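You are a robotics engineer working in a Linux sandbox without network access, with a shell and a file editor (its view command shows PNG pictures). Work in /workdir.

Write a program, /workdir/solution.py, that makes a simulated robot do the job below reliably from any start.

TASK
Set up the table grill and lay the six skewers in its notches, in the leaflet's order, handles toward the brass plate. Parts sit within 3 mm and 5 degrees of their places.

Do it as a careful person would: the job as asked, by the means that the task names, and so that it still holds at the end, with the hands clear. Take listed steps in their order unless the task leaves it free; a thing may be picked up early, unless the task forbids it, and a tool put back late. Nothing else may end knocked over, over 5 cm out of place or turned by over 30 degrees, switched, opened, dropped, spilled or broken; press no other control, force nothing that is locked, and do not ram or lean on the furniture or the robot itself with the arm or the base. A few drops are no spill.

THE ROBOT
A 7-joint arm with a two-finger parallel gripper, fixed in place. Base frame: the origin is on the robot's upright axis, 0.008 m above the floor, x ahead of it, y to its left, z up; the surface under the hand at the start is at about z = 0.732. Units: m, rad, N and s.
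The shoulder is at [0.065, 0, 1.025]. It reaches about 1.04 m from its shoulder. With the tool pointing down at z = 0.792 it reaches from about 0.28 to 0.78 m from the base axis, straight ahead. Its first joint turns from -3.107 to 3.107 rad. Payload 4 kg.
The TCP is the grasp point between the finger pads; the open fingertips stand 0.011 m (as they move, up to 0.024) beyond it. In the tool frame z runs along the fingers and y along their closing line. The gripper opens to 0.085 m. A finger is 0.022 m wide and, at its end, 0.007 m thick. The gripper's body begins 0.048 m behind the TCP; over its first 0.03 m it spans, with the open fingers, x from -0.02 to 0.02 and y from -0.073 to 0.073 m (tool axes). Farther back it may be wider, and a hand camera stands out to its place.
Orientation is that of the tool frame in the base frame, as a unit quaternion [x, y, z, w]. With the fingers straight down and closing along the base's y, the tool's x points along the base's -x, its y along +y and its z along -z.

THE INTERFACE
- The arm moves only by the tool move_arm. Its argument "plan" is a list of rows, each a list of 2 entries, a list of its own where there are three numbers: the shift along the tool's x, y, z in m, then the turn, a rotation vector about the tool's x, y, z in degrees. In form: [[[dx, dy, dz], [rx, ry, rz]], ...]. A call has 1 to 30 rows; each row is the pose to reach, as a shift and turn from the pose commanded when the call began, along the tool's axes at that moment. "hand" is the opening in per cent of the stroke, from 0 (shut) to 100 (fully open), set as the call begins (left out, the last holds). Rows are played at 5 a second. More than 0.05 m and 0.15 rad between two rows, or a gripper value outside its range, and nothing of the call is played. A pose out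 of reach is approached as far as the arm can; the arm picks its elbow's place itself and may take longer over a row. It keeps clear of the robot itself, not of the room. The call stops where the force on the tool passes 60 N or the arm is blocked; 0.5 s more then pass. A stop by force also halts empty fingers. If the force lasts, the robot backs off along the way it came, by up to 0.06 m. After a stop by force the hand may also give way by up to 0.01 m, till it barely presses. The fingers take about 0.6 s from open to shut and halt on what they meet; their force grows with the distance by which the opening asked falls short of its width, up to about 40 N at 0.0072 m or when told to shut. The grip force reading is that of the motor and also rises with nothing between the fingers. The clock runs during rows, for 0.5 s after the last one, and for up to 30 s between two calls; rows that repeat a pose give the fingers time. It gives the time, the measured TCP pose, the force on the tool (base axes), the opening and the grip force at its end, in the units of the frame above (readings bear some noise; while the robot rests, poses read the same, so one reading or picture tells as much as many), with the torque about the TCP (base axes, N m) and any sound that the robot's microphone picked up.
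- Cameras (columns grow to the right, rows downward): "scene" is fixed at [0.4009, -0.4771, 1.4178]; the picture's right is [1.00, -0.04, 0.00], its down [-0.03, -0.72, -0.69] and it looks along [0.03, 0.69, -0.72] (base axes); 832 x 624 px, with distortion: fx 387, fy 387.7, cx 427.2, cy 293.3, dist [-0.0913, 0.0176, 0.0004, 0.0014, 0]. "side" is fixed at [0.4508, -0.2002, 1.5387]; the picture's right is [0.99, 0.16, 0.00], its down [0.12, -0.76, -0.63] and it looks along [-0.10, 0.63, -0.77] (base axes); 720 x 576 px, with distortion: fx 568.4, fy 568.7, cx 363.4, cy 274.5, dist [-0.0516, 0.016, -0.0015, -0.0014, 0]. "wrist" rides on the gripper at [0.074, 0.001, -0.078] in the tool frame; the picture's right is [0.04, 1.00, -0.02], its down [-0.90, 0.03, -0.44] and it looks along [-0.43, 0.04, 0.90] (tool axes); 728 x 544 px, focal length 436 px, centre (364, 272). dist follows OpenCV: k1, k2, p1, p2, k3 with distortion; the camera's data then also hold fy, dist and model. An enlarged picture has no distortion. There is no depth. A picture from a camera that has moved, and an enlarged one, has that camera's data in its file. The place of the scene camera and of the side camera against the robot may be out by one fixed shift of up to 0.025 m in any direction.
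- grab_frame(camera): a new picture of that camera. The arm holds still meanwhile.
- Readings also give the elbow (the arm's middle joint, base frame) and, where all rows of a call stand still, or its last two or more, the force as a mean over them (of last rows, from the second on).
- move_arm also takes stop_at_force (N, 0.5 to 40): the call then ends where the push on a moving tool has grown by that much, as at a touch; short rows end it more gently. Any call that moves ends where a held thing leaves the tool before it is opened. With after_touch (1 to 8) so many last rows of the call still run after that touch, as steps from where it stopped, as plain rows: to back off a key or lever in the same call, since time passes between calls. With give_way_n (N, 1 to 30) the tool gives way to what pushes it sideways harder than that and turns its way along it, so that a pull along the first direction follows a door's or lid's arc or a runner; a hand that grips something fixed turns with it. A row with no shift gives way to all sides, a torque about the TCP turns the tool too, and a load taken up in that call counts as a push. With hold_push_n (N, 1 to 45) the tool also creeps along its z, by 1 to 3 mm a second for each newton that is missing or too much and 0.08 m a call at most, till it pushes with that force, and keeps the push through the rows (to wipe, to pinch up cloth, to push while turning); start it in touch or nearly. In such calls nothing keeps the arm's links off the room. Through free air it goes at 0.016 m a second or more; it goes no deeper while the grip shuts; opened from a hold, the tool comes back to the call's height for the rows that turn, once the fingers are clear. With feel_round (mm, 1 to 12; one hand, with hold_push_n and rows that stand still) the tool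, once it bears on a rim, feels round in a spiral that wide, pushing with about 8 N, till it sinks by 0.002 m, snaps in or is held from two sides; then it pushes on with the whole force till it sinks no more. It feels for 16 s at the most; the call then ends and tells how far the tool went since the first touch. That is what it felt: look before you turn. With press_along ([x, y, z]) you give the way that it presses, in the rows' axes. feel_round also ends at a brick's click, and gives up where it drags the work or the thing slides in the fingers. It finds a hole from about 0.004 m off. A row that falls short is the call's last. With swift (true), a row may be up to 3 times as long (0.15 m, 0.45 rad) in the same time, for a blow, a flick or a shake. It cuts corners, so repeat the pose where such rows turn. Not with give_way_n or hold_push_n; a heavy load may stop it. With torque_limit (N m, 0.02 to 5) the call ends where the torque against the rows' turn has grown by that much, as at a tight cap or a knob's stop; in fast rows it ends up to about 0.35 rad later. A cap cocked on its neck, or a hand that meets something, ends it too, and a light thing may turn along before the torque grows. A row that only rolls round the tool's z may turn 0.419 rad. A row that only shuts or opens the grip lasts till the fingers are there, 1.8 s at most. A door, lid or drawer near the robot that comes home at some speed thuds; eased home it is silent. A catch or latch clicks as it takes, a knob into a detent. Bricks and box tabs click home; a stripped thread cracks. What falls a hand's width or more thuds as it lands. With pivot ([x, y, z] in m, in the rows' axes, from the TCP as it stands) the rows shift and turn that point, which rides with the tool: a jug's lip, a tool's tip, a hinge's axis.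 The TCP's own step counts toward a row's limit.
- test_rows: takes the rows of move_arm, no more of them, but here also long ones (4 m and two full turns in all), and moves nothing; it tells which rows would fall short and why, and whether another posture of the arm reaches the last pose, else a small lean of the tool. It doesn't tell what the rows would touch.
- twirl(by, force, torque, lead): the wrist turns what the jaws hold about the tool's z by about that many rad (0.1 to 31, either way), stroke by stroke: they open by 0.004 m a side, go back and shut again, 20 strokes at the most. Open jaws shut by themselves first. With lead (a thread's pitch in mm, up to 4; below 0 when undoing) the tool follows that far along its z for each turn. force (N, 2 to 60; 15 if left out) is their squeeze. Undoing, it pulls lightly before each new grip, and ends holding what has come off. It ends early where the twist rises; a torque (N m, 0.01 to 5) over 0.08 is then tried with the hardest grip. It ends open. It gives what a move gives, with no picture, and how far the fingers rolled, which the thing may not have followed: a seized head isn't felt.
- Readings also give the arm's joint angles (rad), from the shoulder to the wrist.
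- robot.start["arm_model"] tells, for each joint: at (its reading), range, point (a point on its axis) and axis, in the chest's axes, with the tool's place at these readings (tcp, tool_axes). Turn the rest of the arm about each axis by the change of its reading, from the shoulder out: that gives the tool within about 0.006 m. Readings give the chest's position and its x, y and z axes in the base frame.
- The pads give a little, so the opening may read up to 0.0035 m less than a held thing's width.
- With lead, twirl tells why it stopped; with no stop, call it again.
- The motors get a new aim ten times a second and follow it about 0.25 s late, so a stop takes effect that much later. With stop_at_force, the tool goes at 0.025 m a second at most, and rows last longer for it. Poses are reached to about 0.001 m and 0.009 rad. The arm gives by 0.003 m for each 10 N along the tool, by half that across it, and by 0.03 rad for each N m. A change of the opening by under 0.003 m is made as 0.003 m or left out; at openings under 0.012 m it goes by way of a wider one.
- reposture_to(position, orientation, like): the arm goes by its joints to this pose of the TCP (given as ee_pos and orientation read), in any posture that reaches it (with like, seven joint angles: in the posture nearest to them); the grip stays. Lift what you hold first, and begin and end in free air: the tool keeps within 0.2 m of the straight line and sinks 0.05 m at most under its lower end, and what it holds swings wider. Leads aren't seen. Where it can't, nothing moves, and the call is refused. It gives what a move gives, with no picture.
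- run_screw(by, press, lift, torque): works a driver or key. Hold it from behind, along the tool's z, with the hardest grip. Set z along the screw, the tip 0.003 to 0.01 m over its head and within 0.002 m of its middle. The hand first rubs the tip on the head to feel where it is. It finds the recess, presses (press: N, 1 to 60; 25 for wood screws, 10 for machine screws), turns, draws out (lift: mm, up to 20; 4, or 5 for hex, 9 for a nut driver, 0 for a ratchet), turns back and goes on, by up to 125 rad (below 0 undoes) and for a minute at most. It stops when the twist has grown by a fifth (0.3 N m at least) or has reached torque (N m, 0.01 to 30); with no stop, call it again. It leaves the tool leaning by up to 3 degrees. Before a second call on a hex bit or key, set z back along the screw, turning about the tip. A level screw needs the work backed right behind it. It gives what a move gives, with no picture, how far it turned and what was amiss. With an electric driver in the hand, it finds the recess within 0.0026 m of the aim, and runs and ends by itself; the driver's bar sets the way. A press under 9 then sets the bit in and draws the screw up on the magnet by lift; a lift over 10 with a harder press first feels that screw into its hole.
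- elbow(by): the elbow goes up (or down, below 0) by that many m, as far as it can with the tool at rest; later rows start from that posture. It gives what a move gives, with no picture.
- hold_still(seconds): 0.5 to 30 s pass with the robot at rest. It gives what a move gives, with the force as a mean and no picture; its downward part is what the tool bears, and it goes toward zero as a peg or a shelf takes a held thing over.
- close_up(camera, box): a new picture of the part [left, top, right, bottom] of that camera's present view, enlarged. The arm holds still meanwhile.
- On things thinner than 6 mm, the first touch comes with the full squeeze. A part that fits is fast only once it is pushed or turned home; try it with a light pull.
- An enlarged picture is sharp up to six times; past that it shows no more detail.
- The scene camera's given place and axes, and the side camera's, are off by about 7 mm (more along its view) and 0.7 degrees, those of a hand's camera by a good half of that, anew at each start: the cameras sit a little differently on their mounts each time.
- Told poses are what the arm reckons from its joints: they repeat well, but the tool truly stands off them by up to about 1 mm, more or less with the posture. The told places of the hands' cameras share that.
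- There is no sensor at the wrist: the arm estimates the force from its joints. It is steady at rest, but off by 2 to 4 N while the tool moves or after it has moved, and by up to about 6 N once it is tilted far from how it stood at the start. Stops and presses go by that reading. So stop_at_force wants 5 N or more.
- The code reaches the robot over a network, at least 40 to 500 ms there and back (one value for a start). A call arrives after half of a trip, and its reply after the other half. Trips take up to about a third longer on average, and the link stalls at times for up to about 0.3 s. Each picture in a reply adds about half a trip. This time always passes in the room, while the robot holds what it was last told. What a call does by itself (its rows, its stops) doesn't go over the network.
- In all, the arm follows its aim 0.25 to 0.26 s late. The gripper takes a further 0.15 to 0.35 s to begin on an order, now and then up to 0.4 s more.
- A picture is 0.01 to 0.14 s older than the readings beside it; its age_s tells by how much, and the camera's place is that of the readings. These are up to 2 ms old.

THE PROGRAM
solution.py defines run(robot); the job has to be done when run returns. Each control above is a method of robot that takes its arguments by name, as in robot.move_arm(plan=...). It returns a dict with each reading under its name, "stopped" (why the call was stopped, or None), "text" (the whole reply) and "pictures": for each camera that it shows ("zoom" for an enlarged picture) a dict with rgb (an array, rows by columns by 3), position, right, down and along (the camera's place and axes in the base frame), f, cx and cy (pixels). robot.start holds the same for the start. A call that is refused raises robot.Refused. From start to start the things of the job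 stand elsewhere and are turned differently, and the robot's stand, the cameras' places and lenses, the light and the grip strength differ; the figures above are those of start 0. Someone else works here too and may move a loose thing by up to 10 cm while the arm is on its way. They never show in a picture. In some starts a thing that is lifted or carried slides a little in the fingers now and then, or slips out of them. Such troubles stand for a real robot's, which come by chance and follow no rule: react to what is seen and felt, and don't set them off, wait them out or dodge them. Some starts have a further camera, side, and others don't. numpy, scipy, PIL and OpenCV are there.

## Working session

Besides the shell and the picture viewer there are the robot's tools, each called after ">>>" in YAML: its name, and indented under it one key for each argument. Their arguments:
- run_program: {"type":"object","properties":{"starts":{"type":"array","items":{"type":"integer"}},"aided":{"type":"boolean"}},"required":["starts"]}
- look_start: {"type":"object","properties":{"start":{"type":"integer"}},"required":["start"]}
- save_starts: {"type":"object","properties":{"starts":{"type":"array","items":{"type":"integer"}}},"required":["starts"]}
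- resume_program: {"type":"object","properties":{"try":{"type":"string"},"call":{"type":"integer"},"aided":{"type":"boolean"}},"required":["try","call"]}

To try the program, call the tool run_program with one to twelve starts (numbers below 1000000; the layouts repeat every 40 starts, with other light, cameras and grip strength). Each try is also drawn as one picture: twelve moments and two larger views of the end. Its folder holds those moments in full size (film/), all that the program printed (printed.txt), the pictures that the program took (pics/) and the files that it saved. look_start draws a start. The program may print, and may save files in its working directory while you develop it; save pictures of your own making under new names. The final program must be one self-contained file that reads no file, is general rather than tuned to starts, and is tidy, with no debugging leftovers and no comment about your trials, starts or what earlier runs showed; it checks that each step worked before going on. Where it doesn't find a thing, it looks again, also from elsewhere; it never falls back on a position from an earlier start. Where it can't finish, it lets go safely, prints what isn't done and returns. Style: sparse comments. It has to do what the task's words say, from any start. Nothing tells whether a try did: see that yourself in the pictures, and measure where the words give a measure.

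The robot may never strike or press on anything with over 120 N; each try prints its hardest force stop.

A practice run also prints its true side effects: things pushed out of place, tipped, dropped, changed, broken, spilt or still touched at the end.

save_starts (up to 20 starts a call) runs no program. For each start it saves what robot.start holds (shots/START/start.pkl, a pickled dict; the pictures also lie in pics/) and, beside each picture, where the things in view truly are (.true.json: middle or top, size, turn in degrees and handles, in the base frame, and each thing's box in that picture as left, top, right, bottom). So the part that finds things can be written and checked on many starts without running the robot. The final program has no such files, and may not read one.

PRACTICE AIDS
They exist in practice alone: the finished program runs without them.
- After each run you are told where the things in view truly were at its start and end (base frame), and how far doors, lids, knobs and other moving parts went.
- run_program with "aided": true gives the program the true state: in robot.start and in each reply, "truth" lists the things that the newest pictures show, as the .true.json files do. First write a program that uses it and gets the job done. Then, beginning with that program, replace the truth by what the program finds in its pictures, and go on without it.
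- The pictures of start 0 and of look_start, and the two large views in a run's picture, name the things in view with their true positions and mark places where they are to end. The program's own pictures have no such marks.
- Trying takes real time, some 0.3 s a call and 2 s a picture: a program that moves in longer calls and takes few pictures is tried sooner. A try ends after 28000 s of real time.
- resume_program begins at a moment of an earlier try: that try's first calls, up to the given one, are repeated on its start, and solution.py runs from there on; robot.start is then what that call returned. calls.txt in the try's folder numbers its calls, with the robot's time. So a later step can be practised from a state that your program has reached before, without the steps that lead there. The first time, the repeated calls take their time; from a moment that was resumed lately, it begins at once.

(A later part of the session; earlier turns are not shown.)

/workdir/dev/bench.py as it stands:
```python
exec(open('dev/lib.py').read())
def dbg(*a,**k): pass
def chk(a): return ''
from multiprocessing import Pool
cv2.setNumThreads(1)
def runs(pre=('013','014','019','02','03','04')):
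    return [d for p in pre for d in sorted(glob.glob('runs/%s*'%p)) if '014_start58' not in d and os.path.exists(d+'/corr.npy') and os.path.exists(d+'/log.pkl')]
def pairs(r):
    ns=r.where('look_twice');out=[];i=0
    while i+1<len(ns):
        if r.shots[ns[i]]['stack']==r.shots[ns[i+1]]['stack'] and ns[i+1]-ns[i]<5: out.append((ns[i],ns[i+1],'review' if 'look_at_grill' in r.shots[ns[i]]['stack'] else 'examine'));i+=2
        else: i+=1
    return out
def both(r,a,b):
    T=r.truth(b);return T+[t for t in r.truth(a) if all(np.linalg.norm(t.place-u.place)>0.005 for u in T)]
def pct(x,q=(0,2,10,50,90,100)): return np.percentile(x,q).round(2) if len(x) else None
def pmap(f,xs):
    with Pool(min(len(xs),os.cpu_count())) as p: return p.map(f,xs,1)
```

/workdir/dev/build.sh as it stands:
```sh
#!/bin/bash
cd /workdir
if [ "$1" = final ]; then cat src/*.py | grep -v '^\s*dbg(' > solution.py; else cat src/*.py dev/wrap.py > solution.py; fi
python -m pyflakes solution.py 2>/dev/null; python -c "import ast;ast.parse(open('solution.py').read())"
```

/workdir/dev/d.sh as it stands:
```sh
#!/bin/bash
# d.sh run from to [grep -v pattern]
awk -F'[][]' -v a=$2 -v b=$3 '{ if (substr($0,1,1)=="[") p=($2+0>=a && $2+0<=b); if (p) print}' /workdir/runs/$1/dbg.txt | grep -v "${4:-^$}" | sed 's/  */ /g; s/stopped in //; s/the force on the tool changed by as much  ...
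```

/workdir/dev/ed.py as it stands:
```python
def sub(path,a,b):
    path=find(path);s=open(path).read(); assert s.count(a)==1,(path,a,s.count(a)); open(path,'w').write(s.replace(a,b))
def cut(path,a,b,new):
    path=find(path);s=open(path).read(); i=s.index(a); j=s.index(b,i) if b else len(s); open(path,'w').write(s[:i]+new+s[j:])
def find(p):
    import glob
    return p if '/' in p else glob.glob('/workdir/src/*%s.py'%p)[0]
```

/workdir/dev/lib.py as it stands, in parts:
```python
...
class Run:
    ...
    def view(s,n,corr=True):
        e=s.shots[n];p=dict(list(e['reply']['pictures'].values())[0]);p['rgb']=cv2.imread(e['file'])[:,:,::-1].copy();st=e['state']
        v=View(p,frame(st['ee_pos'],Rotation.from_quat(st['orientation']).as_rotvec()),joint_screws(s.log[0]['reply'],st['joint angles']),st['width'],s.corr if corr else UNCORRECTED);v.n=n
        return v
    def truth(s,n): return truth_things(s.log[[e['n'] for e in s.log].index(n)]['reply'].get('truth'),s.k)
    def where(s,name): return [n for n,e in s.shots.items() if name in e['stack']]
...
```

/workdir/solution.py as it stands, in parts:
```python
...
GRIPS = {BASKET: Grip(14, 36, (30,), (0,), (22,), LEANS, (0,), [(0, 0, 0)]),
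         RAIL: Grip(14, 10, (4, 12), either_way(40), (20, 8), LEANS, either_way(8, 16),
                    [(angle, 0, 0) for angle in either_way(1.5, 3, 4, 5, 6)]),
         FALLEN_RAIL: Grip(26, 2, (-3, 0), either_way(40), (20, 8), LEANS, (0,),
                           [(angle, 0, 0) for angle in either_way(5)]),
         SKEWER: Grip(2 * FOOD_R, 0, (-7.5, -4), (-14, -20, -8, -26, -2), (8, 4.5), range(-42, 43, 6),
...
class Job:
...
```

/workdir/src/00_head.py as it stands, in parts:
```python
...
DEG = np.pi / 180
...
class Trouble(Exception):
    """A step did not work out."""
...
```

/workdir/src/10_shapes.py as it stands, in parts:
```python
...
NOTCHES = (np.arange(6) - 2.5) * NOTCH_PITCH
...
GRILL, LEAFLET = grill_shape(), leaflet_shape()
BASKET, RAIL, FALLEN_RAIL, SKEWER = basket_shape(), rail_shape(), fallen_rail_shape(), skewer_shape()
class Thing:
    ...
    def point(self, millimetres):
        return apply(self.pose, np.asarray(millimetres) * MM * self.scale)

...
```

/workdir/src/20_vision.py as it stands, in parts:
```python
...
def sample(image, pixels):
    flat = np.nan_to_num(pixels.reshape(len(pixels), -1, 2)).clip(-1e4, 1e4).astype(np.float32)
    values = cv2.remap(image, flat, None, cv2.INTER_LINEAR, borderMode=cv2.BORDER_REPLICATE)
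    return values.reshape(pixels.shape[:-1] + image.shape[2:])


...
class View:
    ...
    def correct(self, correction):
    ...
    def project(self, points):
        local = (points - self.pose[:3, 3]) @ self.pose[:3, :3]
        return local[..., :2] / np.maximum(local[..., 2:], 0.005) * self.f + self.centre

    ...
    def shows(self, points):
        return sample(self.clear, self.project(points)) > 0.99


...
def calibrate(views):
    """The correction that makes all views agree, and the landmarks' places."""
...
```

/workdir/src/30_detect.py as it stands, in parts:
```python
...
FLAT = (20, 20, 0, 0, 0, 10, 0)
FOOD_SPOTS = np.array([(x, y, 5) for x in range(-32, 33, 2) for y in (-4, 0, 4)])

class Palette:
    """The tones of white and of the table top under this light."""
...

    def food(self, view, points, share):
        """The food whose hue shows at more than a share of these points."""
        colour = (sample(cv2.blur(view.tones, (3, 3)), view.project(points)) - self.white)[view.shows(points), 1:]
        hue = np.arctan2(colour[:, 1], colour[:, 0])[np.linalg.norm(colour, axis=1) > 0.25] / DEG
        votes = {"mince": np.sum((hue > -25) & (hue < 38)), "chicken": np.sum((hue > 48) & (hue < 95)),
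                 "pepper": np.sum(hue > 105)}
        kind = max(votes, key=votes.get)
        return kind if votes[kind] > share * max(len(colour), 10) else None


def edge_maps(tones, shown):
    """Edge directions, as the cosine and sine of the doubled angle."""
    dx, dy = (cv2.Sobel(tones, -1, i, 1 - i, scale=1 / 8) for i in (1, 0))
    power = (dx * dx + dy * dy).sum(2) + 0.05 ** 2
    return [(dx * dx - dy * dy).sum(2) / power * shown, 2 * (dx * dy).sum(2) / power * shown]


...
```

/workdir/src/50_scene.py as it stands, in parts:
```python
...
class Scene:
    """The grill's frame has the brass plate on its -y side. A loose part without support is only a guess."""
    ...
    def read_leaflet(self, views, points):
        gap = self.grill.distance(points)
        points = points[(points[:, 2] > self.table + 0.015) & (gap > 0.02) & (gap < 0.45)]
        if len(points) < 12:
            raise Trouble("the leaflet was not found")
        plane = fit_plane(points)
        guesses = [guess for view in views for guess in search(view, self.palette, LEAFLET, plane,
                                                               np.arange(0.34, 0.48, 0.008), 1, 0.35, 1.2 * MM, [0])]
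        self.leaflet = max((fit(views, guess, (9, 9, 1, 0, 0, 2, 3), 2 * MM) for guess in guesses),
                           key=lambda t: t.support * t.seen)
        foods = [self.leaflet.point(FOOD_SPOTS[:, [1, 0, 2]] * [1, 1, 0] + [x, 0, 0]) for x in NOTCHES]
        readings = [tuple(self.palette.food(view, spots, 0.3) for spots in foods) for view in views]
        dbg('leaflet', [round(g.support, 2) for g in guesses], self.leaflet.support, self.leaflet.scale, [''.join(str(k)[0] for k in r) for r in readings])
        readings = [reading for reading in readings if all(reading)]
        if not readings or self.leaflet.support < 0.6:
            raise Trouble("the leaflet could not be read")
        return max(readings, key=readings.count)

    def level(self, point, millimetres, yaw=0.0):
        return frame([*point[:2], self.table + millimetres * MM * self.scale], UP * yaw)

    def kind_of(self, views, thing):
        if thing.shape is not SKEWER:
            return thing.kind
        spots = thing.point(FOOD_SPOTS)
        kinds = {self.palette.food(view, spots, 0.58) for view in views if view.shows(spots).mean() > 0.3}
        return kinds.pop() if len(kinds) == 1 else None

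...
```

```bash
cd /workdir; grep -h "leaflet" runs/02[456]*/dbg.txt | sed 's/[()]//g; s/\(0\.[0-9][0-9][0-9]\)[0-9]*/\1/g' | cut -c1-130; dev/d.sh 026_start104 180 225 'pinch\|width\|still'; dev/d.sh 026_start96 105 140 'pinch\|width\|still'
```

```text
[34] leaflet [0.67, 0.68, 0.67, 0.33] 0.924 0.406 ['mcpmcp', 'mcpmcp', 'mcpmcp', 'mcpNNN']
[37] leaflet [0.73, 0.72, 0.72, 0.27] 0.931 0.406 ['mcpmcp', 'mcpmcp', 'mcpmcp', 'NNNNNN']
[37] leaflet [0.66, 0.69, 0.68, 0.37] 0.927 0.406 ['mcpmcp', 'mcpNcp', 'mcpmcp', 'mcpmcp']
[34] leaflet [0.71, 0.71, 0.72, 0.31] 0.914 0.406 ['mcpmcp', 'mcpmcp', 'mcpmcp', 'NNNmcp']
[34] leaflet [0.19, 0.7, 0.43, 0.46] 0.942 0.407 ['mcNNNN', 'mcpmcp', 'NNNmcp', 'mcpmcp']
[37] leaflet [0.19, 0.73, 0.52, 0.49] 0.955 0.407 ['mNNNNN', 'mcpmcp', 'mNNNcp', 'mcpmcp']
[34] leaflet [0.18, 0.64, 0.56, 0.34] 0.936 0.408 ['NNNNNN', 'mcpmcp', 'mcpmcp', 'mcpNNN']
[43] leaflet [0.35, 0.71, 0.65, 0.25] 0.937 0.406 ['mcpNNN', 'mcpmcp', 'mcpmcp', 'NNNNNN']
[37] leaflet [0.18, 0.72, 0.65, 0.37] 0.926 0.406 ['NNNNNN', 'mcpmcp', 'mcpmcp', 'mcpmcp']
[34] leaflet [0.68, 0.65, 0.55, 0.55] 0.915 0.408 ['mcpmcp', 'mcpmcp', 'mcpmcp', 'mcpmcp']
[34] leaflet [0.71, 0.68, 0.19, 0.13] 0.934 0.407 ['mcpmcp', 'mcpmcp', 'mNNNNN', 'NNNNNN']
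[34] leaflet [0.67, 0.68, 0.63, 0.4] 0.919 0.407 ['mcpmcp', 'mcpmcp', 'mcpmcp', 'mcpmcp']
[34] leaflet [0.66, 0.66, 0.48, 0.25] 0.915 0.406 ['mcpmcp', 'mcpmcp', 'mcpmcN', 'NNNNNN']
[40] leaflet [0.73, 0.72, 0.73, 0.44] 0.915 0.406 ['mcpmcp', 'mcpmcp', 'mcpmcp', 'mcpmcp']
[34] leaflet [0.2, 0.7, 0.68, 0.31] 0.937 0.407 ['mNNNNN', 'mcpmcp', 'mcpmcp', 'mcpmNN']
[37] leaflet [0.33, 0.62, 0.52, 0.51] 0.915 0.408 ['mcpmcN', 'mcpmcp', 'mcpmcp', 'mcpmcp']
[34] leaflet [0.17, 0.69, 0.53, 0.51] 0.925 0.406 ['NNNNNN', 'mcpmcp', 'mcpmcp', 'mcpmcp']
[34] leaflet [0.58, 0.72, 0.52, 0.2] 0.927 0.406 ['mcpmcp', 'mcpmcp', 'mcpmcN', 'NNNNNN']
[34] leaflet [0.72, 0.7, 0.69, 0.21] 0.905 0.405 ['mcpmcp', 'mcpmcp', 'mcpmcp', 'mcpmcp']
[51] leaflet [0.68, 0.68, 0.33, 0.37] 0.923 0.407 ['mcpmcp', 'mcpmcp', 'mcpNNN', 'Ncpmcp']
[34] leaflet [0.69, 0.7, 0.7, 0.5] 0.924 0.405 ['mcpNcp', 'NcpNcp', 'mcpmcp', 'mcpmcp']
[34] leaflet [0.44, 0.65, 0.58, 0.27] 0.924 0.406 ['mcpmcN', 'mcpmcp', 'mcpmcp', 'NNNNNN']
[34] leaflet [0.17, 0.58, 0.61, 0.16] 0.916 0.407 ['NNNNNN', 'mcpmcp', 'mcpmcp', 'NNNNNN']
[34] leaflet [0.68, 0.74, 0.62, 0.19] 0.939 0.406 ['mcpmcp', 'mcpmcp', 'mcpmcp', 'NNNNNN']
[34] leaflet [0.64, 0.71, 0.7, 0.67] 0.934 0.406 ['mcpmcp', 'mcpmcp', 'mcpmcp', 'mcpmcp']
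[34] leaflet [0.69, 0.69, 0.68, 0.16] 0.923 0.406 ['mcpmcp', 'mcpmcp', 'mcpmcp', 'NNNNNN']
[34] leaflet [0.68, 0.69, 0.66, 0.47] 0.930 0.405 ['mcpmcp', 'mcpmcp', 'mcpmcp', 'mcpmcN']
[34] leaflet [0.3, 0.73, 0.52, 0.27] 0.940 0.407 ['mcpmNN', 'mcpNcp', 'mcpmNN', 'NNNNNN']
[67] leaflet [0.25, 0.68, 0.64, 0.48] 0.938 0.406 ['mcNNNN', 'mcpmcp', 'mcpmcp', 'mcpmcp']
[34] leaflet [0.17, 0.72, 0.5, 0.2] 0.940 0.406 ['NNNNNN', 'mcpmcp', 'mcpmcp', 'mcpNNN']
[34] leaflet [0.23, 0.69, 0.37, 0.12] 0.928 0.405 ['mNNNNN', 'mcpmcp', 'NNNmcp', 'NNNNNN']
[34] leaflet [0.2, 0.72, 0.57, 0.25] 0.930 0.406 ['NNNNNN', 'mcpmcp', 'mcpmcp', 'NNNNNN']
[34] leaflet [0.68, 0.66, 0.5, 0.26] 0.921 0.406 ['mcpmcp', 'mcpmcp', 'mcpmcN', 'NNNNNN']
[34] leaflet [0.7, 0.72, 0.71, 0.49] 0.923 0.406 ['mcpNcp', 'NcpNcp', 'mcpmcp', 'mcpmcp']
[34] leaflet [0.67, 0.68, 0.68, 0.7] 0.923 0.406 ['mcpmcp', 'mcpmcp', 'mcpmcp', 'mcpmcp']
[34] leaflet [0.2, 0.73, 0.53, 0.62] 0.933 0.405 ['mcNNNN', 'mcpmcp', 'mNNmcp', 'mcpmcp']
[40] leaflet [0.73, 0.7, 0.7, 0.48] 0.912 0.407 ['mcpmcp', 'Ncpmcp', 'mcpmcp', 'mcpmcp']
[180] examine rail s0.93 v1.00 err[ 0.2 0.4 -0. -0.3]
[180] == rail 2 rail s0.93 v1.00 err[ 0.2 0.4 -0. -0.3]
[180] grasp cost 0.3 yaw 180 [0. 0.] [ 0. 0. 28.] 33
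[192] SLID 0.95 0.97
[192] in hand [-0.2 0.3 -0.3] [-0. 0.1 0.1] rail s0.97 v0.34 err[-0.6 -0.6 -0.6 0.4] 32.5
[192] check grill grill s0.84 v0.47 err[ 0.5 0.6 -0. -0.7]
[196] in hand [ 0.2 -0.1 0.2] [0. 0.1 0. ] rail s0.95 v0.35 err[-0.7 -0.4 0.3 0.4] 33.4
[201] STOP row 4: force ['carry', 'lower', 'move', 'play']
[201] down [[0.4, 1.2, 10.7], [0.4, -0.1, 10.6]] slant 0
[203] in hand [-0.1 -0.2 -0.1] [ 0. 0.3 -0.1] rail s0.97 v0.34 err[-0.4 0.2 0.3 -0. ] 33.0
[203] gap 11.3
[208] in hand [ 0.2 -0.2 0.1] [ 0. -0.1 0.1] rail s0.98 v0.34 err[-0.5 0.4 0.7 -0.5] 32.6
[213] STOP row 4: force ['carry', 'lower', 'move', 'play']
[213] down [[0.4, 0.2, 10.3], [0.4, -0.6, 10.4]] slant 0
[215] in hand [ 0.1 0.2 -0.1] [-0. 0.2 -0. ] rail s0.97 v0.34 err[-0.5 0.3 -0.5 0. ] 33.2
[215] gap 11.0
[220] in hand [-0.1 -0.3 0.3] [ 0. -0. 0.1] rail s0.97 v0.35 err[-0.9 0.3 0.2 -0.5] 32.4
[225] down [[-0.3, -0.9, -0.4], [-0.3, 0.6, -0.0]] slant 1
[113] in hand [-0.2 -0.1 -1. ] [ 0. 0.1 -0. ] basket s0.87 v0.65 err[ 0.4 0.6 -0.1 0.1] 33.6
[113] check grill grill s0.84 v0.33 err[ 0.5 -0. -0.3 0.6]
[117] in hand [-0.1 0.2 0.7] [-0. 1. -0.1] basket s0.90 v0.65 err[0. 0.5 1. 0. ] 33.6
[120] STOP row 20: force ['carry', 'lower', 'move', 'play']
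[120] down [[0.5, 1.1, 6.4], [0.6, 1.1, 5.6]] slant 1
[120] gap 6.4
[125] SLID 0.74 0.91
[125] in hand [-0.2 -0.2 -5.4] [-0. -0.7 0.1] basket s0.91 v0.67 err[ 1. 0.3 1.6 -0.5] tilt1 33.3
[130] down [[-0.4, -0.7, 0.5], [-0.3, -0.7, 0.7]] slant 0
[130] gap 0.7
[139] grill grill s0.90 v1.00 err[ 0.2 -0.8 -0.3 0.5]
[139] review basket 1 [ 0.6 -0.5 -0.2] [ 0.1 -0.4 0.1] basket s0.90 v1.00 err[-0.7 -0.5 -1.1 -0.4]
[139] review basket 2 [-0.8 0.2 -0.2] [ 0.2 -0.5 0.1] basket s0.92 v1.00 err[ 0.1 -0.1 -1.1 0.5]
```

```bash
cd /workdir && cat > dev/t_leaf.py <<'E'
exec(open('dev/bench.py').read())
def one(d):
    f='/tmp/leaf_%s.pkl'%os.path.basename(d)
    r=Run(d);ns=r.where('measure')[:10]
    V=[r.view(n,False) for n in ns]
    class A: pass
    sc=Scene(A());sc.table=r.z;sc.scale=r.k
    if os.path.exists(f):
        corr,P,s=pickle.load(open(f,'rb'))
        for v in V: v.correct(corr)
        sc.palette=Palette(V[:3],r.z);sc.leaflet=Thing(LEAFLET,P,s)
    else:
        corr,pts=calibrate(V);sc.palette=Palette(V[:3],r.z)
        sc.grill=[t for m in r.shots for t in r.truth(m) if t.shape is GRILL][0]
        try: sc.read_leaflet(V[6:],pts)
        except Trouble: pass
        pickle.dump((corr,sc.leaflet.pose,sc.leaflet.scale),open(f,'wb'))
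    out=[]
    for v in V[6:]:
        for i,x in enumerate(NOTCHES):
            P=sc.leaflet.point(FOOD_SPOTS[:,[1,0,2]]*[1,1,0]+[x,0,0])
            if v.shows(P).mean()<0.5: continue
            c=(sample(cv2.blur(v.tones,(3,3)),v.project(P))-sc.palette.white)[v.shows(P)]
            m=np.median(c,axis=0);out.append((d,v.n,i%3,np.arctan2(m[2],m[1])/DEG%360,np.hypot(*m[1:]),m[0]))
    return out
O=sum(pmap(one,runs(('024','025','026'))),[])
for k in range(3):
    A=np.array([o[3:] for o in O if o[2]==k]);print(k,len(A),'hue',pct(A[:,0]),'chroma',pct(A[:,1]),'L',pct(A[:,2]))
print([(o[0][5:],o[1],round(o[3]),round(float(o[4]),2)) for o in sorted([o for o in O if o[2]==0],key=lambda o:o[4])[:8]])
print([(o[0][5:],o[1],round(o[3]),round(float(o[4]),2)) for o in sorted([o for o in O if o[2]==0],key=lambda o:-o[3])[:8]])
E
time python dev/t_leaf.py
```

```text
0 212 hue [ 8.91 11.03 14.55 21.98 34.51 44.24] chroma [0.37 0.38 0.4  0.46 0.52 0.6 ] L [-1.71 -1.65 -1.56 -0.85 -0.68 -0.53]
1 207 hue [57.45 58.72 62.35 67.39 72.37 75.92] chroma [0.5  0.53 0.59 0.68 0.81 0.99] L [-1.44 -1.37 -1.25 -0.56 -0.39 -0.24]
2 199 hue [109.84 113.83 116.26 123.71 128.2  135.25] chroma [0.49 0.53 0.56 0.68 0.78 0.83] L [-1.83 -1.68 -1.56 -0.9  -0.7  -0.55]
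[('026_start103', 34, 11, 0.37), ('026_start103', 31, 11, 0.37), ('026_start103', 34, 11, 0.38), ('026_start103', 31, 11, 0.38), ('026_start106', 31, 26, 0.38), ('024_start65', 31, 20, 0.38), ('026_start106', 34, 27, 0.38), ('025_start91', 34, 33, 0.39)]
[('025_start91', 28, 44, 0.51), ('025_start91', 28, 44, 0.51), ('026_start91', 25, 44, 0.52), ('026_start91', 28, 44, 0.51), ('025_start91', 25, 44, 0.51), ('026_start91', 28, 43, 0.51), ('024_start46', 31, 41, 0.53), ('026_start99', 34, 40, 0.54)]
real	3m45.834s
user	7m2.874s
sys	0m15.095s
```

```bash
cd /workdir && cat > /tmp/e.py <<'E'
exec(open('dev/ed.py').read())
cut('detect','    def food(self, view, points, share):','\n\ndef edge_maps','''    def food(self, view, points, hues, share):
        """The food whose hue shows at more than a share of these points."""
        colour = (sample(cv2.blur(view.tones, (3, 3)), view.project(points)) - self.white)[view.shows(points), 1:]
        hue = np.arctan2(colour[:, 1], colour[:, 0])[np.linalg.norm(colour, axis=1) > 0.25] / DEG
        votes = {kind: np.sum((hue > low) & (hue < high)) for kind, (low, high) in hues.items()}
        kind = max(votes, key=votes.get)
        return kind if votes[kind] > share * max(len(colour), 10) else None
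''')
sub('detect','''FOOD_SPOTS = ''','''HUES = {"mince": (-25, 38), "chicken": (48, 95), "pepper": (105, 180)}
PRINTED_HUES = {"mince": (-25, 50), "chicken": (50, 93), "pepper": (93, 180)}
FOOD_SPOTS = ''')
cut('scene','        readings = [tuple(self.palette.food(view, spots, 0.3)','\n    def level','''        votes = [[kind for view in views if (kind := self.palette.food(view, spots, PRINTED_HUES, 0.4))]
                 for spots in foods]
        dbg('leaflet', [round(g.support, 2) for g in guesses], self.leaflet.support, self.leaflet.scale, [''.join(k[0] for k in r) for r in votes])
        if not all(votes) or self.leaflet.support < 0.6:
            raise Trouble("the leaflet could not be read")
        return [max(kinds, key=kinds.count) for kinds in votes]
''')
sub('scene','self.palette.food(view, spots, 0.58)','self.palette.food(view, spots, HUES, 0.58)')
sub('dev/t_leaf.py','''    out=[]
''','''    out=[];foods=[sc.leaflet.point(FOOD_SPOTS[:, [1, 0, 2]] * [1, 1, 0] + [x, 0, 0]) for x in NOTCHES]
    votes=[''.join(kind[0] for view in V[6:] if (kind := sc.palette.food(view, spots, PRINTED_HUES, 0.4))) for spots in foods]
    if any(set(v)!={k} or len(v)<2 for v,k in zip(votes,'mcpmcp')): print(d,votes)
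''')
E
python /tmp/e.py; python dev/t_leaf.py | head -5; grep leaflet runs/026_start104/dbg.txt
cat > /tmp/t.py <<'E'
exec(open('dev/bench.py').read())
def one(d):
    r=Run(d);out=[]
    pal=Palette([r.view(m) for m in r.where('overview')][-3:],r.z)
    for a,b,w in pairs(r)[::2]:
        v=r.view(a)
        for t in r.truth(a):
            if t.shape is SKEWER and t.tilt<12:
                P=t.point(FOOD_SPOTS);sh=v.shows(P)
                if sh.mean()>0.9:
                    m=np.median((sample(cv2.blur(v.tones,(3,3)),v.project(P))-pal.white)[sh],axis=0);out.append((d,a,t.kind,np.arctan2(m[2],m[1])/DEG,np.hypot(*m[1:])))
    w=pal.wood-pal.white;out.append((d,0,'wood',np.arctan2(w[2],w[1])/DEG,np.hypot(*w[1:])))
    return out
O=sum(pmap(one,runs(('019','020','021','024','025','026'))),[])
for k in('mince','chicken','pepper','wood'):
    A=np.array([o[3:] for o in O if o[2]==k]);print(k,len(A),pct(A[:,0],(0,1,10,50,90,99,100)),pct(A[:,1]))
E
python /tmp/t.py
```

```text
0 212 hue [ 8.91 11.03 14.55 21.98 34.51 44.24] chroma [0.37 0.38 0.4  0.46 0.52 0.6 ] L [-1.71 -1.65 -1.56 -0.85 -0.68 -0.53]
1 207 hue [57.45 58.72 62.35 67.39 72.37 75.92] chroma [0.5  0.53 0.59 0.68 0.81 0.99] L [-1.44 -1.37 -1.25 -0.56 -0.39 -0.24]
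2 199 hue [109.84 113.83 116.26 123.71 128.2  135.25] chroma [0.49 0.53 0.56 0.68 0.78 0.83] L [-1.83 -1.68 -1.56 -0.9  -0.7  -0.55]
[('026_start103', 34, 11, 0.37), ('026_start103', 31, 11, 0.37), ('026_start103', 34, 11, 0.38), ('026_start103', 31, 11, 0.38), ('026_start106', 31, 26, 0.38), ('024_start65', 31, 20, 0.38), ('026_start106', 34, 27, 0.38), ('025_start91', 34, 33, 0.39)]
[('025_start91', 28, 44, 0.51), ('025_start91', 28, 44, 0.51), ('026_start91', 25, 44, 0.52), ('026_start91', 28, 44, 0.51), ('025_start91', 25, 44, 0.51), ('026_start91', 28, 43, 0.51), ('024_start46', 31, 41, 0.53), ('026_start99', 34, 40, 0.54)]
[34] leaflet [(0.3), (0.73), (0.52), (0.27)] 0.940714854623442 0.40746026350241715 ['mcpmNN', 'mcpNcp', 'mcpmNN', 'NNNNNN']
[67] leaflet [(0.25), (0.68), (0.64), (0.48)] 0.9381975606637748 0.40613343341281716 ['mcNNNN', 'mcpmcp', 'mcpmcp', 'mcpmcp']
mince 512 [-3.79 -0.79  1.57 12.74 20.17 28.64 31.09] [0.4  0.48 0.56 0.65 0.73 0.85]
chicken 525 [63.48 64.85 67.48 72.57 77.16 85.32 91.15] [0.35 0.53 0.65 0.75 0.94 1.14]
pepper 554 [118.37 119.78 122.28 127.38 132.1  136.42 139.63] [0.36 0.57 0.68 0.81 0.97 1.18]
wood 64 [33.2  34.01 36.43 45.59 52.4  60.27 60.4 ] [0.28 0.28 0.29 0.31 0.35 0.48]
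```

```bash
cd /workdir && sed -i 's/^HUES = .*/HUES = {"mince": (-25, 43), "chicken": (52, 103), "pepper": (105, 180)}/' src/30_detect.py && cat > dev/slips.py <<'E'
import pickle,glob,sys,numpy as np
for d in sorted(sum([glob.glob('runs/%s*'%a) for a in sys.argv[1:]],[])):
    try: L=pickle.load(open(d+'/log.pkl','rb'))
    except Exception: continue
    D=open(d+'/dbg.txt').read();p0=None
    for i,e in enumerate(L):
        r=e['reply']
        if 'take' in e['stack'] and 'ee_pos' in r: p0,t0,w0=np.array(r['ee_pos']),r['clock'],r['width']
        if 'left the tool' in (r.get('stopped') or '') and ('bring' in e['stack'] or 'lower' in e['stack']):
            lost=any('[%d] TROUBLE it slipped'%n in D for n in range(e['n'],e['n']+14))
            if lost: dd=np.array(r['ee_pos'])-p0;print(d[5:],e['n'],e['stack'][-3:-1],'w %.0f'%(w0*1e3),'dt %.1f up %.0f aside %.0f'%(r['clock']-t0,dd[2]*1e3,np.hypot(*dd[:2])*1e3))
E
python dev/slips.py 013 014 019 02
```

```text
019_start42 288 ['bring', 'move'] w 20 dt 1.1 up 22 aside 0
019_start42 312 ['bring', 'move'] w 20 dt 1.1 up 21 aside 0
019_start51 170 ['bring', 'move'] w 20 dt 1.8 up 31 aside 0
019_start54 146 ['bring', 'go'] w 21 dt 3.1 up 134 aside 29
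019_start58 60 ['bring', 'go'] w 14 dt 2.9 up 136 aside 21
019_start58 85 ['bring', 'go'] w 14 dt 2.5 up 117 aside 0
020_start50 47 ['bring', 'move'] w 14 dt 1.7 up 30 aside 1
020_start50 207 ['bring', 'go'] w 14 dt 2.9 up 138 aside 8
020_start52 201 ['bring', 'move'] w 20 dt 1.2 up 22 aside 0
020_start56 116 ['bring', 'go'] w 13 dt 3.2 up 153 aside 110
020_start59 167 ['bring', 'move'] w 19 dt 0.9 up 15 aside 1
020_start63 63 ['bring', 'move'] w 14 dt 1.3 up 30 aside 0
020_start63 88 ['bring', 'go'] w 14 dt 3.3 up 137 aside 66
021_start65 117 ['bring', 'move'] w 13 dt 1.3 up 31 aside 0
021_start65 291 ['bring', 'move'] w 19 dt 1.1 up 19 aside 0
021_start68 172 ['bring', 'move'] w 14 dt 1.8 up 30 aside 1
021_start71 333 ['bring', 'move'] w 19 dt 1.2 up 25 aside 1
024_start48 293 ['bring', 'move'] w 20 dt 0.9 up 6 aside 0
025_start117 326 ['bring', 'move'] w 22 dt 0.9 up 18 aside 1
025_start82 119 ['bring', 'go'] w 14 dt 2.7 up 142 aside 40
025_start85 83 ['bring', 'go'] w 13 dt 3.4 up 129 aside 0
026_start102 150 ['bring', 'move'] w 13 dt 1.5 up 30 aside 0
026_start103 84 ['bring', 'go'] w 14 dt 2.4 up 127 aside 0
026_start106 146 ['bring', 'go'] w 13 dt 2.7 up 123 aside 0
```

```bash
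cd /workdir && dev/build.sh && cp -r src old/src_027 && cat >> solution.py <<'E'
_prep = Job.prepare
def _p(self):
    _prep(self); self.scene.loose = [t for t in self.scene.loose if t.kind in ('chicken', 'pepper')]
Job.prepare = _p
_cg = choose_grasp; _seen = set()
def choose_grasp(scene, thing, grip, *a):
    if grip is GRIPS[SKEWER] and len(scene.placed) not in _seen and len(scene.placed) < 8:
        _seen.add(len(scene.placed)); g, goal = _cg(scene, thing, grip, *a)
        return (g._replace(cost=50) if g else g), goal
    return _cg(scene, thing, grip, *a)
E
```

```text
(no output)
```

>>> run_program:
  starts: [54,57,72,77]
  aided: true

```text
start 54: the program ran to its end; ended at 848 s after 535 calls; force stops 0; side effects: none; picture: runs/027_start54/film.png
truly, at the start (base frame, m): table grill middle [0.403, 0.607, 0.781], turned -62.0 degrees; charcoal basket middle [0.082, 0.579, 0.762], turned -44.0 degrees; charcoal basket middle [0.465, 0.265, 0.762], turned -34.0 degrees; notched rail middle [0.24, 0.425, 0.75], turned -55.0 degrees; notched rail middle [0.264, 0.498, 0.75], turned -46.0 degrees; mince skewer middle [0.614, 0.418, 0.752], turned -7.0 degrees; chicken skewer middle [0.548, 0.418, 0.752], turned -6.0 degrees; pepper skewer middle [0.104, 0.771, 0.752], turned 146.0 degrees; mince skewer middle [0.156, 0.752, 0.752], turned 134.0 degrees; chicken skewer middle [0.659, 0.433, 0.752], turned 179.0 degrees; pepper skewer middle [0.172, 0.71, 0.752], turned 131.0 degrees; oblong plate middle [0.148, 0.759, 0.74], turned -36.0 degrees
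truly, at the end (base frame, m): table grill middle [0.403, 0.607, 0.781], turned -62.0 degrees; charcoal basket middle [0.372, 0.664, 0.789], turned -62.0 degrees; charcoal basket middle [0.434, 0.548, 0.789], turned -62.0 degrees; notched rail middle [0.353, 0.579, 0.826], turned -62.0 degrees; notched rail middle [0.453, 0.633, 0.826], turned -62.0 degrees; mince skewer middle [0.334, 0.683, 0.83], turned -62.0 degrees; chicken skewer middle [0.352, 0.647, 0.83], turned -62.0 degrees; pepper skewer middle [0.426, 0.505, 0.83], turned -62.0 degrees; mince skewer middle [0.389, 0.576, 0.83], turned -62.0 degrees; chicken skewer middle [0.408, 0.541, 0.83], turned -62.0 degrees; pepper skewer middle [0.369, 0.612, 0.83], turned 118.0 degrees; oblong plate middle [0.148, 0.759, 0.74], turned -36.0 degrees; grill leaflet middle [0.604, 0.754, 0.87], turned -36.0 degrees
The grill is set up and the six skewers lie in its notches.
real 713 s, cpu 123 s, 534 calls

start 57: the program ran to its end; ended at 961 s after 570 calls; force stops 0; side effects: none; picture: runs/027_start57/film.png
truly, at the start (base frame, m): table grill middle [0.625, 0.379, 0.784], turned -56.0 degrees; charcoal basket middle [0.316, 0.437, 0.766], turned 132.0 degrees; charcoal basket middle [0.608, 0.008, 0.766], turned -57.0 degrees; notched rail middle [0.445, 0.186, 0.755], turned 123.0 degrees; notched rail middle [0.519, 0.298, 0.755], turned 140.0 degrees; mince skewer middle [0.51, 0.542, 0.757], turned -31.0 degrees; chicken skewer middle [0.441, 0.612, 0.757], turned -32.0 degrees; pepper skewer middle [0.496, 0.596, 0.757], turned 141.0 degrees; mince skewer middle [0.81, 0.075, 0.757], turned 129.0 degrees; chicken skewer middle [0.765, 0.09, 0.757], turned -47.0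 degrees; pepper skewer middle [0.743, 0.125, 0.757], turned -49.0 degrees; oblong plate middle [0.768, 0.096, 0.746], turned -50.0 degrees
truly, at the end (base frame, m): table grill middle [0.625, 0.379, 0.784], turned -56.0 degrees; charcoal basket middle [0.59, 0.431, 0.791], turned 124.0 degrees; charcoal basket middle [0.66, 0.326, 0.791], turned -56.0 degrees; notched rail middle [0.58, 0.349, 0.826], turned -56.0 degrees; notched rail middle [0.67, 0.409, 0.826], turned -56.0 degrees; mince skewer middle [0.552, 0.445, 0.83], turned -56.0 degrees; chicken skewer middle [0.574, 0.414, 0.83], turned -56.0 degrees; pepper skewer middle [0.594, 0.381, 0.83], turned -56.0 degrees; mince skewer middle [0.615, 0.35, 0.83], turned -56.0 degrees; chicken skewer middle [0.637, 0.318, 0.83], turned -56.0 degrees; pepper skewer middle [0.657, 0.287, 0.83], turned -56.0 degrees; oblong plate middle [0.489, 0.587, 0.746], turned -46.0 degrees; grill leaflet middle [0.86, 0.464, 0.875], turned -55.0 degrees
truly, parts that move: white pastry box inner wall turns from 90 (shut) to 0 (open) degrees: 0 at the start, 0 to 0 on the way, 0 at the end
The grill is set up and the six skewers lie in its notches.
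real 864 s, cpu 171 s, 570 calls

start 72: the program ran to its end; ended at 1332 s after 651 calls; force stops 0; side effects: none; picture: runs/027_start72/film.png
truly, at the start (base frame, m): table grill middle [0.553, 0.438, 0.789], turned -66.0 degrees; charcoal basket middle [0.237, 0.554, 0.77], turned -58.0 degrees; charcoal basket middle [0.548, 0.089, 0.77], turned -156.0 degrees; notched rail middle [0.473, 0.358, 0.758], turned -65.0 degrees; notched rail middle [0.418, 0.292, 0.758], turned -76.0 degrees; mince skewer middle [0.441, 0.678, 0.76], turned 108.0 degrees; chicken skewer middle [0.411, 0.711, 0.76], turned 109.0 degrees; pepper skewer middle [0.446, 0.637, 0.76], turned 110.0 degrees; mince skewer middle [0.768, 0.154, 0.76], turned 114.0 degrees; chicken skewer middle [0.751, 0.195, 0.76], turned 121.0 degrees; pepper skewer middle [0.701, 0.246, 0.76], turned -61.0 degrees; oblong plate middle [0.442, 0.677, 0.748], turned -59.0 degrees
truly, at the end (base frame, m): table grill middle [0.553, 0.438, 0.789], turned -66.0 degrees; charcoal basket middle [0.524, 0.497, 0.796], turned -66.0 degrees; charcoal basket middle [0.58, 0.377, 0.796], turned -65.0 degrees; notched rail middle [0.605, 0.462, 0.833], turned -66.0 degrees; notched rail middle [0.501, 0.414, 0.833], turned -66.0 degrees; mince skewer middle [0.487, 0.518, 0.838], turned -65.0 degrees; chicken skewer middle [0.504, 0.482, 0.838], turned -66.0 degrees; pepper skewer middle [0.521, 0.445, 0.838], turned -65.0 degrees; mince skewer middle [0.538, 0.409, 0.838], turned 114.0 degrees; chicken skewer middle [0.554, 0.372, 0.838], turned -65.0 degrees; pepper skewer middle [0.571, 0.336, 0.838], turned -66.0 degrees; oblong plate middle [0.442, 0.677, 0.748], turned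 -59.0 degrees; grill leaflet middle [0.84, 0.523, 0.877], turned -60.0 degrees
rail 2: it is no longer where it was seen.
rail 2: it slipped out of the fingers.
The grill is set up and the six skewers lie in its notches.
real 1158 s, cpu 293 s, 651 calls

start 77: the program ran to its end; ended at 1173 s after 598 calls; force stops 0; side effects: none; picture: runs/027_start77/film.png
truly, at the start (base frame, m): table grill middle [0.435, 0.396, 0.777], turned -27.0 degrees; charcoal basket middle [0.091, 0.39, 0.758], turned 47.0 degrees; charcoal basket middle [0.475, 0.074, 0.758], turned -53.0 degrees; notched rail middle [0.278, 0.232, 0.746], turned 140.0 degrees; notched rail middle [0.352, 0.279, 0.746], turned -22.0 degrees; mince skewer middle [0.654, 0.188, 0.747], turned -36.0 degrees; chicken skewer middle [0.68, 0.165, 0.747], turned 141.0 degrees; pepper skewer middle [0.202, 0.558, 0.747], turned -22.0 degrees; mince skewer middle [0.148, 0.593, 0.747], turned 151.0 degrees; chicken skewer middle [0.62, 0.209, 0.747], turned 137.0 degrees; pepper skewer middle [0.241, 0.541, 0.747], turned 156.0 degrees; triangle pastry middle [0.737, -0.09, 0.747], turned -16.0 degrees; round biscuit middle [0.771, -0.03, 0.747], turned -28.0 degrees; long blue dish middle [0.771, -0.03, 0.737], turned -28.0 degrees; oblong plate middle [0.653, 0.188, 0.736], turned -39.0 degrees; crescent pastry middle [0.808, 0.038, 0.748], turned -43.0 degrees
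truly, at the end (base frame, m): table grill middle [0.435, 0.396, 0.777], turned -27.0 degrees; charcoal basket middle [0.376, 0.426, 0.784], turned -27.0 degrees; charcoal basket middle [0.495, 0.366, 0.784], turned -26.0 degrees; notched rail middle [0.41, 0.345, 0.821], turned 153.0 degrees; notched rail middle [0.462, 0.448, 0.821], turned -27.0 degrees; mince skewer middle [0.441, 0.364, 0.826], turned -27.0 degrees; chicken skewer middle [0.479, 0.346, 0.826], turned -26.0 degrees; pepper skewer middle [0.514, 0.328, 0.826], turned -27.0 degrees; mince skewer middle [0.334, 0.418, 0.826], turned 153.0 degrees; chicken skewer middle [0.37, 0.4, 0.826], turned -26.0 degrees; pepper skewer middle [0.406, 0.382, 0.826], turned -26.0 degrees; grill leaflet middle [0.62, 0.553, 0.866], turned -39.0 degrees; oblong plate middle [0.204, 0.569, 0.736], turned -28.0 degrees
The grill is set up and the six skewers lie in its notches.
real 1092 s, cpu 277 s, 598 calls
```

```bash
cd /workdir && python dev/sum.py 027; python - <<'E'
import pickle,glob,numpy as np
for d in sorted(glob.glob('runs/027*')):
    L=pickle.load(open(d+'/log.pkl','rb'));on=False
    for e in L:
        s='slide' in e['stack']
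        T=[t for t in e['reply'].get('truth') or [] if 'skewer' in t['name']]
        if s and 'ee_pos' in e['reply']: p=np.array(e['reply']['ee_pos'])
        if s and 'approach' in e['stack']: T0=T
        if s: T1=T
        if on and not s:
            print(d[5:],e['n'],[(a['name'][:3],np.round(np.linalg.norm(np.subtract(b['centre'],a['centre']))*1e3).item(),b['yaw']-a['yaw'],b['tilt']) for a,b in zip(T0,T1) if a['centre']!=b['centre']])
        on=s
E
```

```text
027_start54 OK   1.3 0.8 1.2 1.0 +0.8 -0.3 -1.9 -1.3 -1.1 -2.3 | 534 calls 848s
     [0] REFUSED reposture_to it found no way there;  [370] SLID 0.69 0.8
027_start57 OK   0.7 1.4 0.3 0.3 +0.0 +1.1 -0.5 -0.3 +0.3 -0.3 | 570 calls 961s
     [140] STOP lower
027_start72 OK   2.1 1.4 0.8 0.8 -1.3 -0.8 -0.6 -0.1 -0.9 -0.3 | 651 calls 1332s
     [177] it is no longer where it was seen [216] it slipped [365] SLID 0.58 0.79 [595] SLID 0.55 0.74
027_start77 OK   1.0 1.4 1.7 1.2 -0.2 -0.0 +0.1 -0.2 +0.8 +0.5 | 598 calls 1173s
     [371] SLID 0.68 0.89
027_start54 219 [('min', 21.0, 6.0, 0)]
027_start54 280 [('chi', 31.0, -2.0, 0)]
027_start54 341 [('pep', 46.0, 14.0, 45)]
027_start54 407 [('min', 28.0, -2.0, 0)]
027_start57 238 [('min', 14.0, -3.0, 0)]
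027_start57 302 [('chi', 47.0, 16.0, 29)]
027_start57 366 [('pep', 31.0, -1.0, 0)]
027_start57 442 [('min', 24.0, -5.0, 0)]
027_start72 336 []
027_start72 401 [('pep', 25.0, 1.0, 0)]
027_start72 525 [('min', 42.0, -80.0, 90)]
027_start77 274 [('min', 35.0, -274.0, 90)]
027_start77 341 [('chi', 32.0, -2.0, 12)]
027_start77 407 [('pep', 49.0, -258.0, 90)]
027_start77 469 [('min', 40.0, 7.0, 0)]
```

```bash
cd /workdir; python - <<'E'
import pickle,glob,numpy as np,collections
C=collections.defaultdict(collections.Counter)
for d in sorted(glob.glob('runs/02[01456]*')):
    L=pickle.load(open(d+'/log.pkl','rb'))
    T=[e['reply']['truth'] for e in L if e['reply'].get('truth')][-1]
    for t in T:
        if 'skewer' in t['name'] and t['centre'][2]>0.8: C[t['name']][t['tilt']]+=1
for k,v in C.items(): print(k,sorted(v.items()))
print([t for t in T if 'skewer' in t['name']][0]);print([t for t in T if 'grill' in t['name']][0])
E
```

```text
mince skewer [(4, 1), (5, 1), (7, 2), (8, 13), (9, 57), (10, 32), (64, 1), (81, 1), (100, 1)]
chicken skewer [(0, 1), (2, 1), (3, 1), (5, 1), (8, 14), (9, 57), (10, 31), (27, 1), (28, 1), (80, 1)]
pepper skewer [(2, 1), (5, 2), (6, 1), (8, 14), (9, 58), (10, 31), (27, 2), (81, 1)]
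{'name': 'mince skewer', 'centre': [0.271, 0.484, 0.838], 'size': [0.02, 0.194, 0.02], 'yaw': -3.0, 'tilt': 10, 'foot_top_z': [0.827, 0.85]}
{'name': 'table grill', 'centre': [0.367, 0.505, 0.791], 'size': [0.288, 0.123, 0.084], 'yaw': -3.0, 'tilt': 0, 'foot_top_z': [0.749, 0.833]}
```

View /workdir/runs/026_start98/film.png

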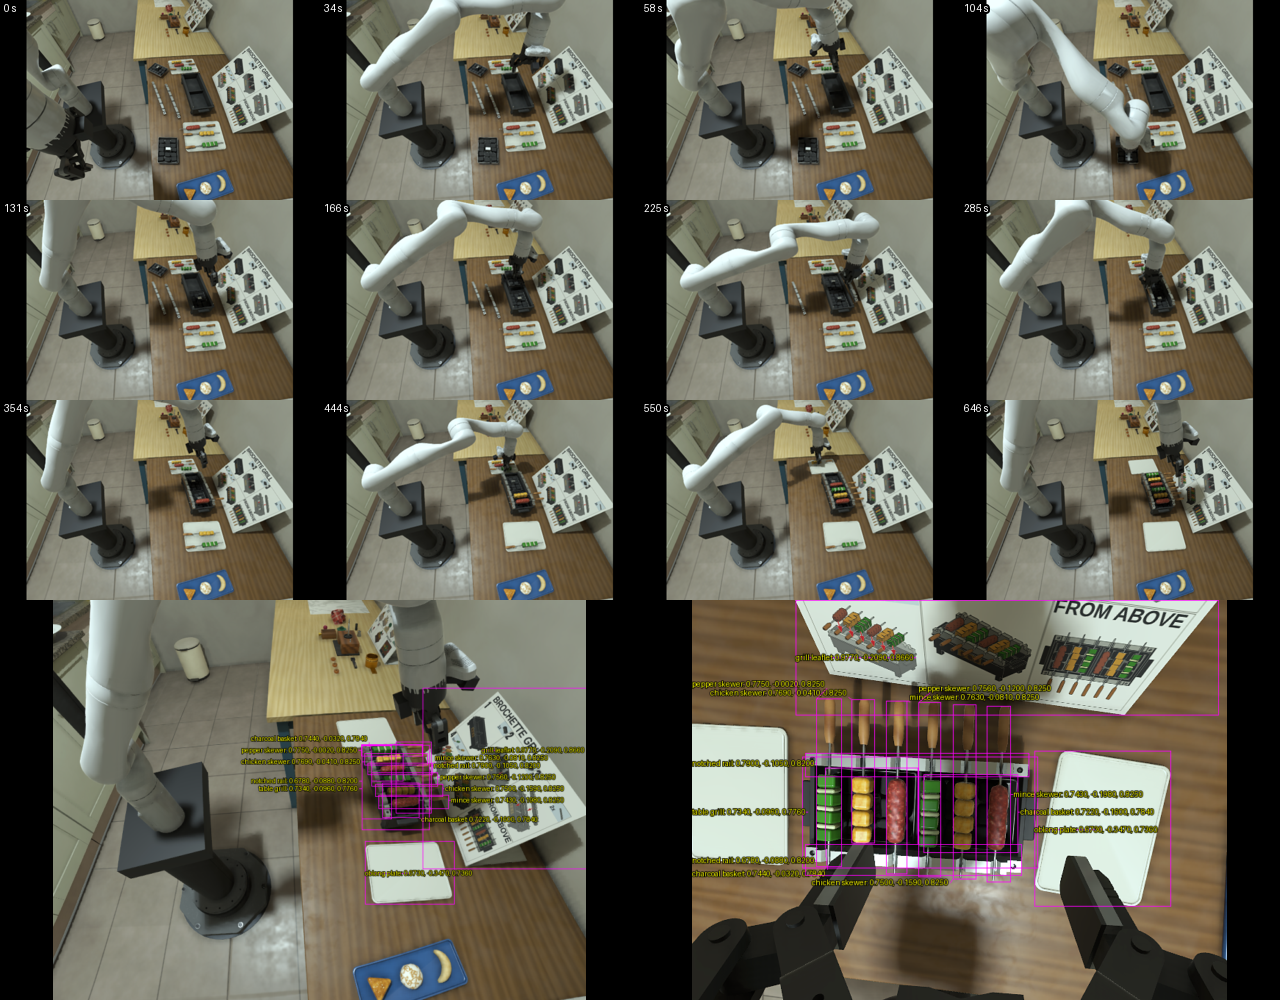

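```bash
cd /workdir && cat > dev/rolls.py <<'E'
import pickle,glob,numpy as np,collections,sys,itertools
LIM=int(sys.argv[1])
for d in sorted(sum([glob.glob('runs/%s*'%a) for a in sys.argv[2:]],[])):
    L=pickle.load(open(d+'/log.pkl','rb'));H=[];clock=0
    for e in L:
        clock=e['reply'].get('clock',clock)
        if e['reply'].get('truth'): H.append((e['n'],clock,e['stack'],e['reply']['truth']))
    for t in H[-1][3]:
        if 'skewer' in t['name'] and t['centre'][2]>0.8 and t['tilt']<=LIM:
            h=[(n,c,s,u['tilt']) for n,c,s,T in H for u in T if u['name']==t['name'] and np.linalg.norm(np.subtract(u['centre'],t['centre']))<0.004]
            print(d[5:],t['name'][:3],h[0][0],' '.join('%d(%.0fs)'%(k,next(g)[1]-h[0][1]) for k,g in itertools.groupby(h,key=lambda x:x[3])),'end %.0fs'%(h[-1][1]-h[0][1]))
E
python dev/rolls.py 7 02[01456]; echo; python dev/rolls.py 200 026_start98 026_start101
```

```text
020_start56 min 177 0(0s) 2(1s) 3(45s) 4(121s) 5(166s) end 209s
020_start60 min 187 0(0s) 2(1s) 3(564s) 4(602s) end 610s
021_start73 min 316 0(0s) 6(2s) 7(64s) end 147s
024_start60 pep 292 0(0s) 1(1s) 2(99s) end 165s
025_start82 chi 475 0(0s) 1(1s) 2(47s) end 58s
025_start90 pep 413 3(0s) 6(1s) end 20s
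026_start102 chi 283 0(0s) 3(1s) 4(60s) 5(254s) end 330s
026_start112 chi 433 0(0s) 3(2s) end 88s
026_start117 pep 312 0(0s) 3(1s) 4(60s) 5(177s) end 190s
026_start91 chi 374 1(0s) 10(1s) 4(87s) 0(88s) end 104s
026_start98 min 204 0(0s) 3(1s) 4(66s) 5(126s) 6(227s) 7(289s) end 301s
026_start98 pep 398 0(0s) 5(1s) end 14s

026_start101 min 319 1(0s) 8(1s) 7(2s) 8(69s) end 143s
026_start101 chi 363 0(0s) 10(1s) end 75s
026_start101 pep 402 0(0s) 10(1s) end 13s
026_start101 min 204 0(0s) 10(2s) end 301s
026_start101 chi 242 1(0s) 10(1s) end 249s
026_start101 pep 282 0(0s) 10(1s) end 197s
026_start98 min 322 1(0s) 9(1s) end 126s
026_start98 chi 246 0(0s) 9(1s) end 236s
026_start98 pep 284 1(0s) 9(1s) end 176s
026_start98 min 204 0(0s) 3(1s) 4(66s) 5(126s) 6(227s) 7(289s) end 301s
026_start98 chi 359 0(0s) 9(1s) end 75s
026_start98 pep 398 0(0s) 5(1s) end 14s
```

```bash
cd /workdir; python - <<'E'
import json,glob,collections
K=collections.Counter()
for f in glob.glob('shots/*/**/*.true.json',recursive=True):
    d=json.load(open(f))
    for t in (d if isinstance(d,list) else d.get('things',d)):
        if any(w in t['name'] for w in('skewer','rail','basket','grill','place')): K[(t['name'],tuple(t))]+=1
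for k,v in K.items(): print(k,v)
E
```

```text
('table grill', ('name', 'centre', 'size', 'yaw', 'tilt', 'foot_top_z', 'box')) 119
('charcoal basket', ('name', 'centre', 'size', 'yaw', 'tilt', 'foot_top_z')) 20
('charcoal basket', ('name', 'centre', 'size', 'yaw', 'tilt', 'foot_top_z', 'box')) 220
('notched rail', ('name', 'centre', 'size', 'yaw', 'tilt', 'foot_top_z', 'box')) 237
('mince skewer', ('name', 'centre', 'size', 'yaw', 'tilt', 'foot_top_z', 'box')) 220
('chicken skewer', ('name', 'centre', 'size', 'yaw', 'tilt', 'foot_top_z', 'box')) 216
('pepper skewer', ('name', 'centre', 'size', 'yaw', 'tilt', 'foot_top_z')) 24
('mince skewer', ('name', 'centre', 'size', 'yaw', 'tilt', 'foot_top_z')) 20
('chicken skewer', ('name', 'centre', 'size', 'yaw', 'tilt', 'foot_top_z')) 24
('pepper skewer', ('name', 'centre', 'size', 'yaw', 'tilt', 'foot_top_z', 'box')) 216
('table grill', ('name', 'centre', 'size', 'yaw', 'tilt', 'foot_top_z')) 1
('notched rail', ('name', 'centre', 'size', 'yaw', 'tilt', 'foot_top_z')) 3
('grill leaflet', ('name', 'centre', 'size', 'yaw', 'tilt', 'foot_top_z', 'box')) 12
```

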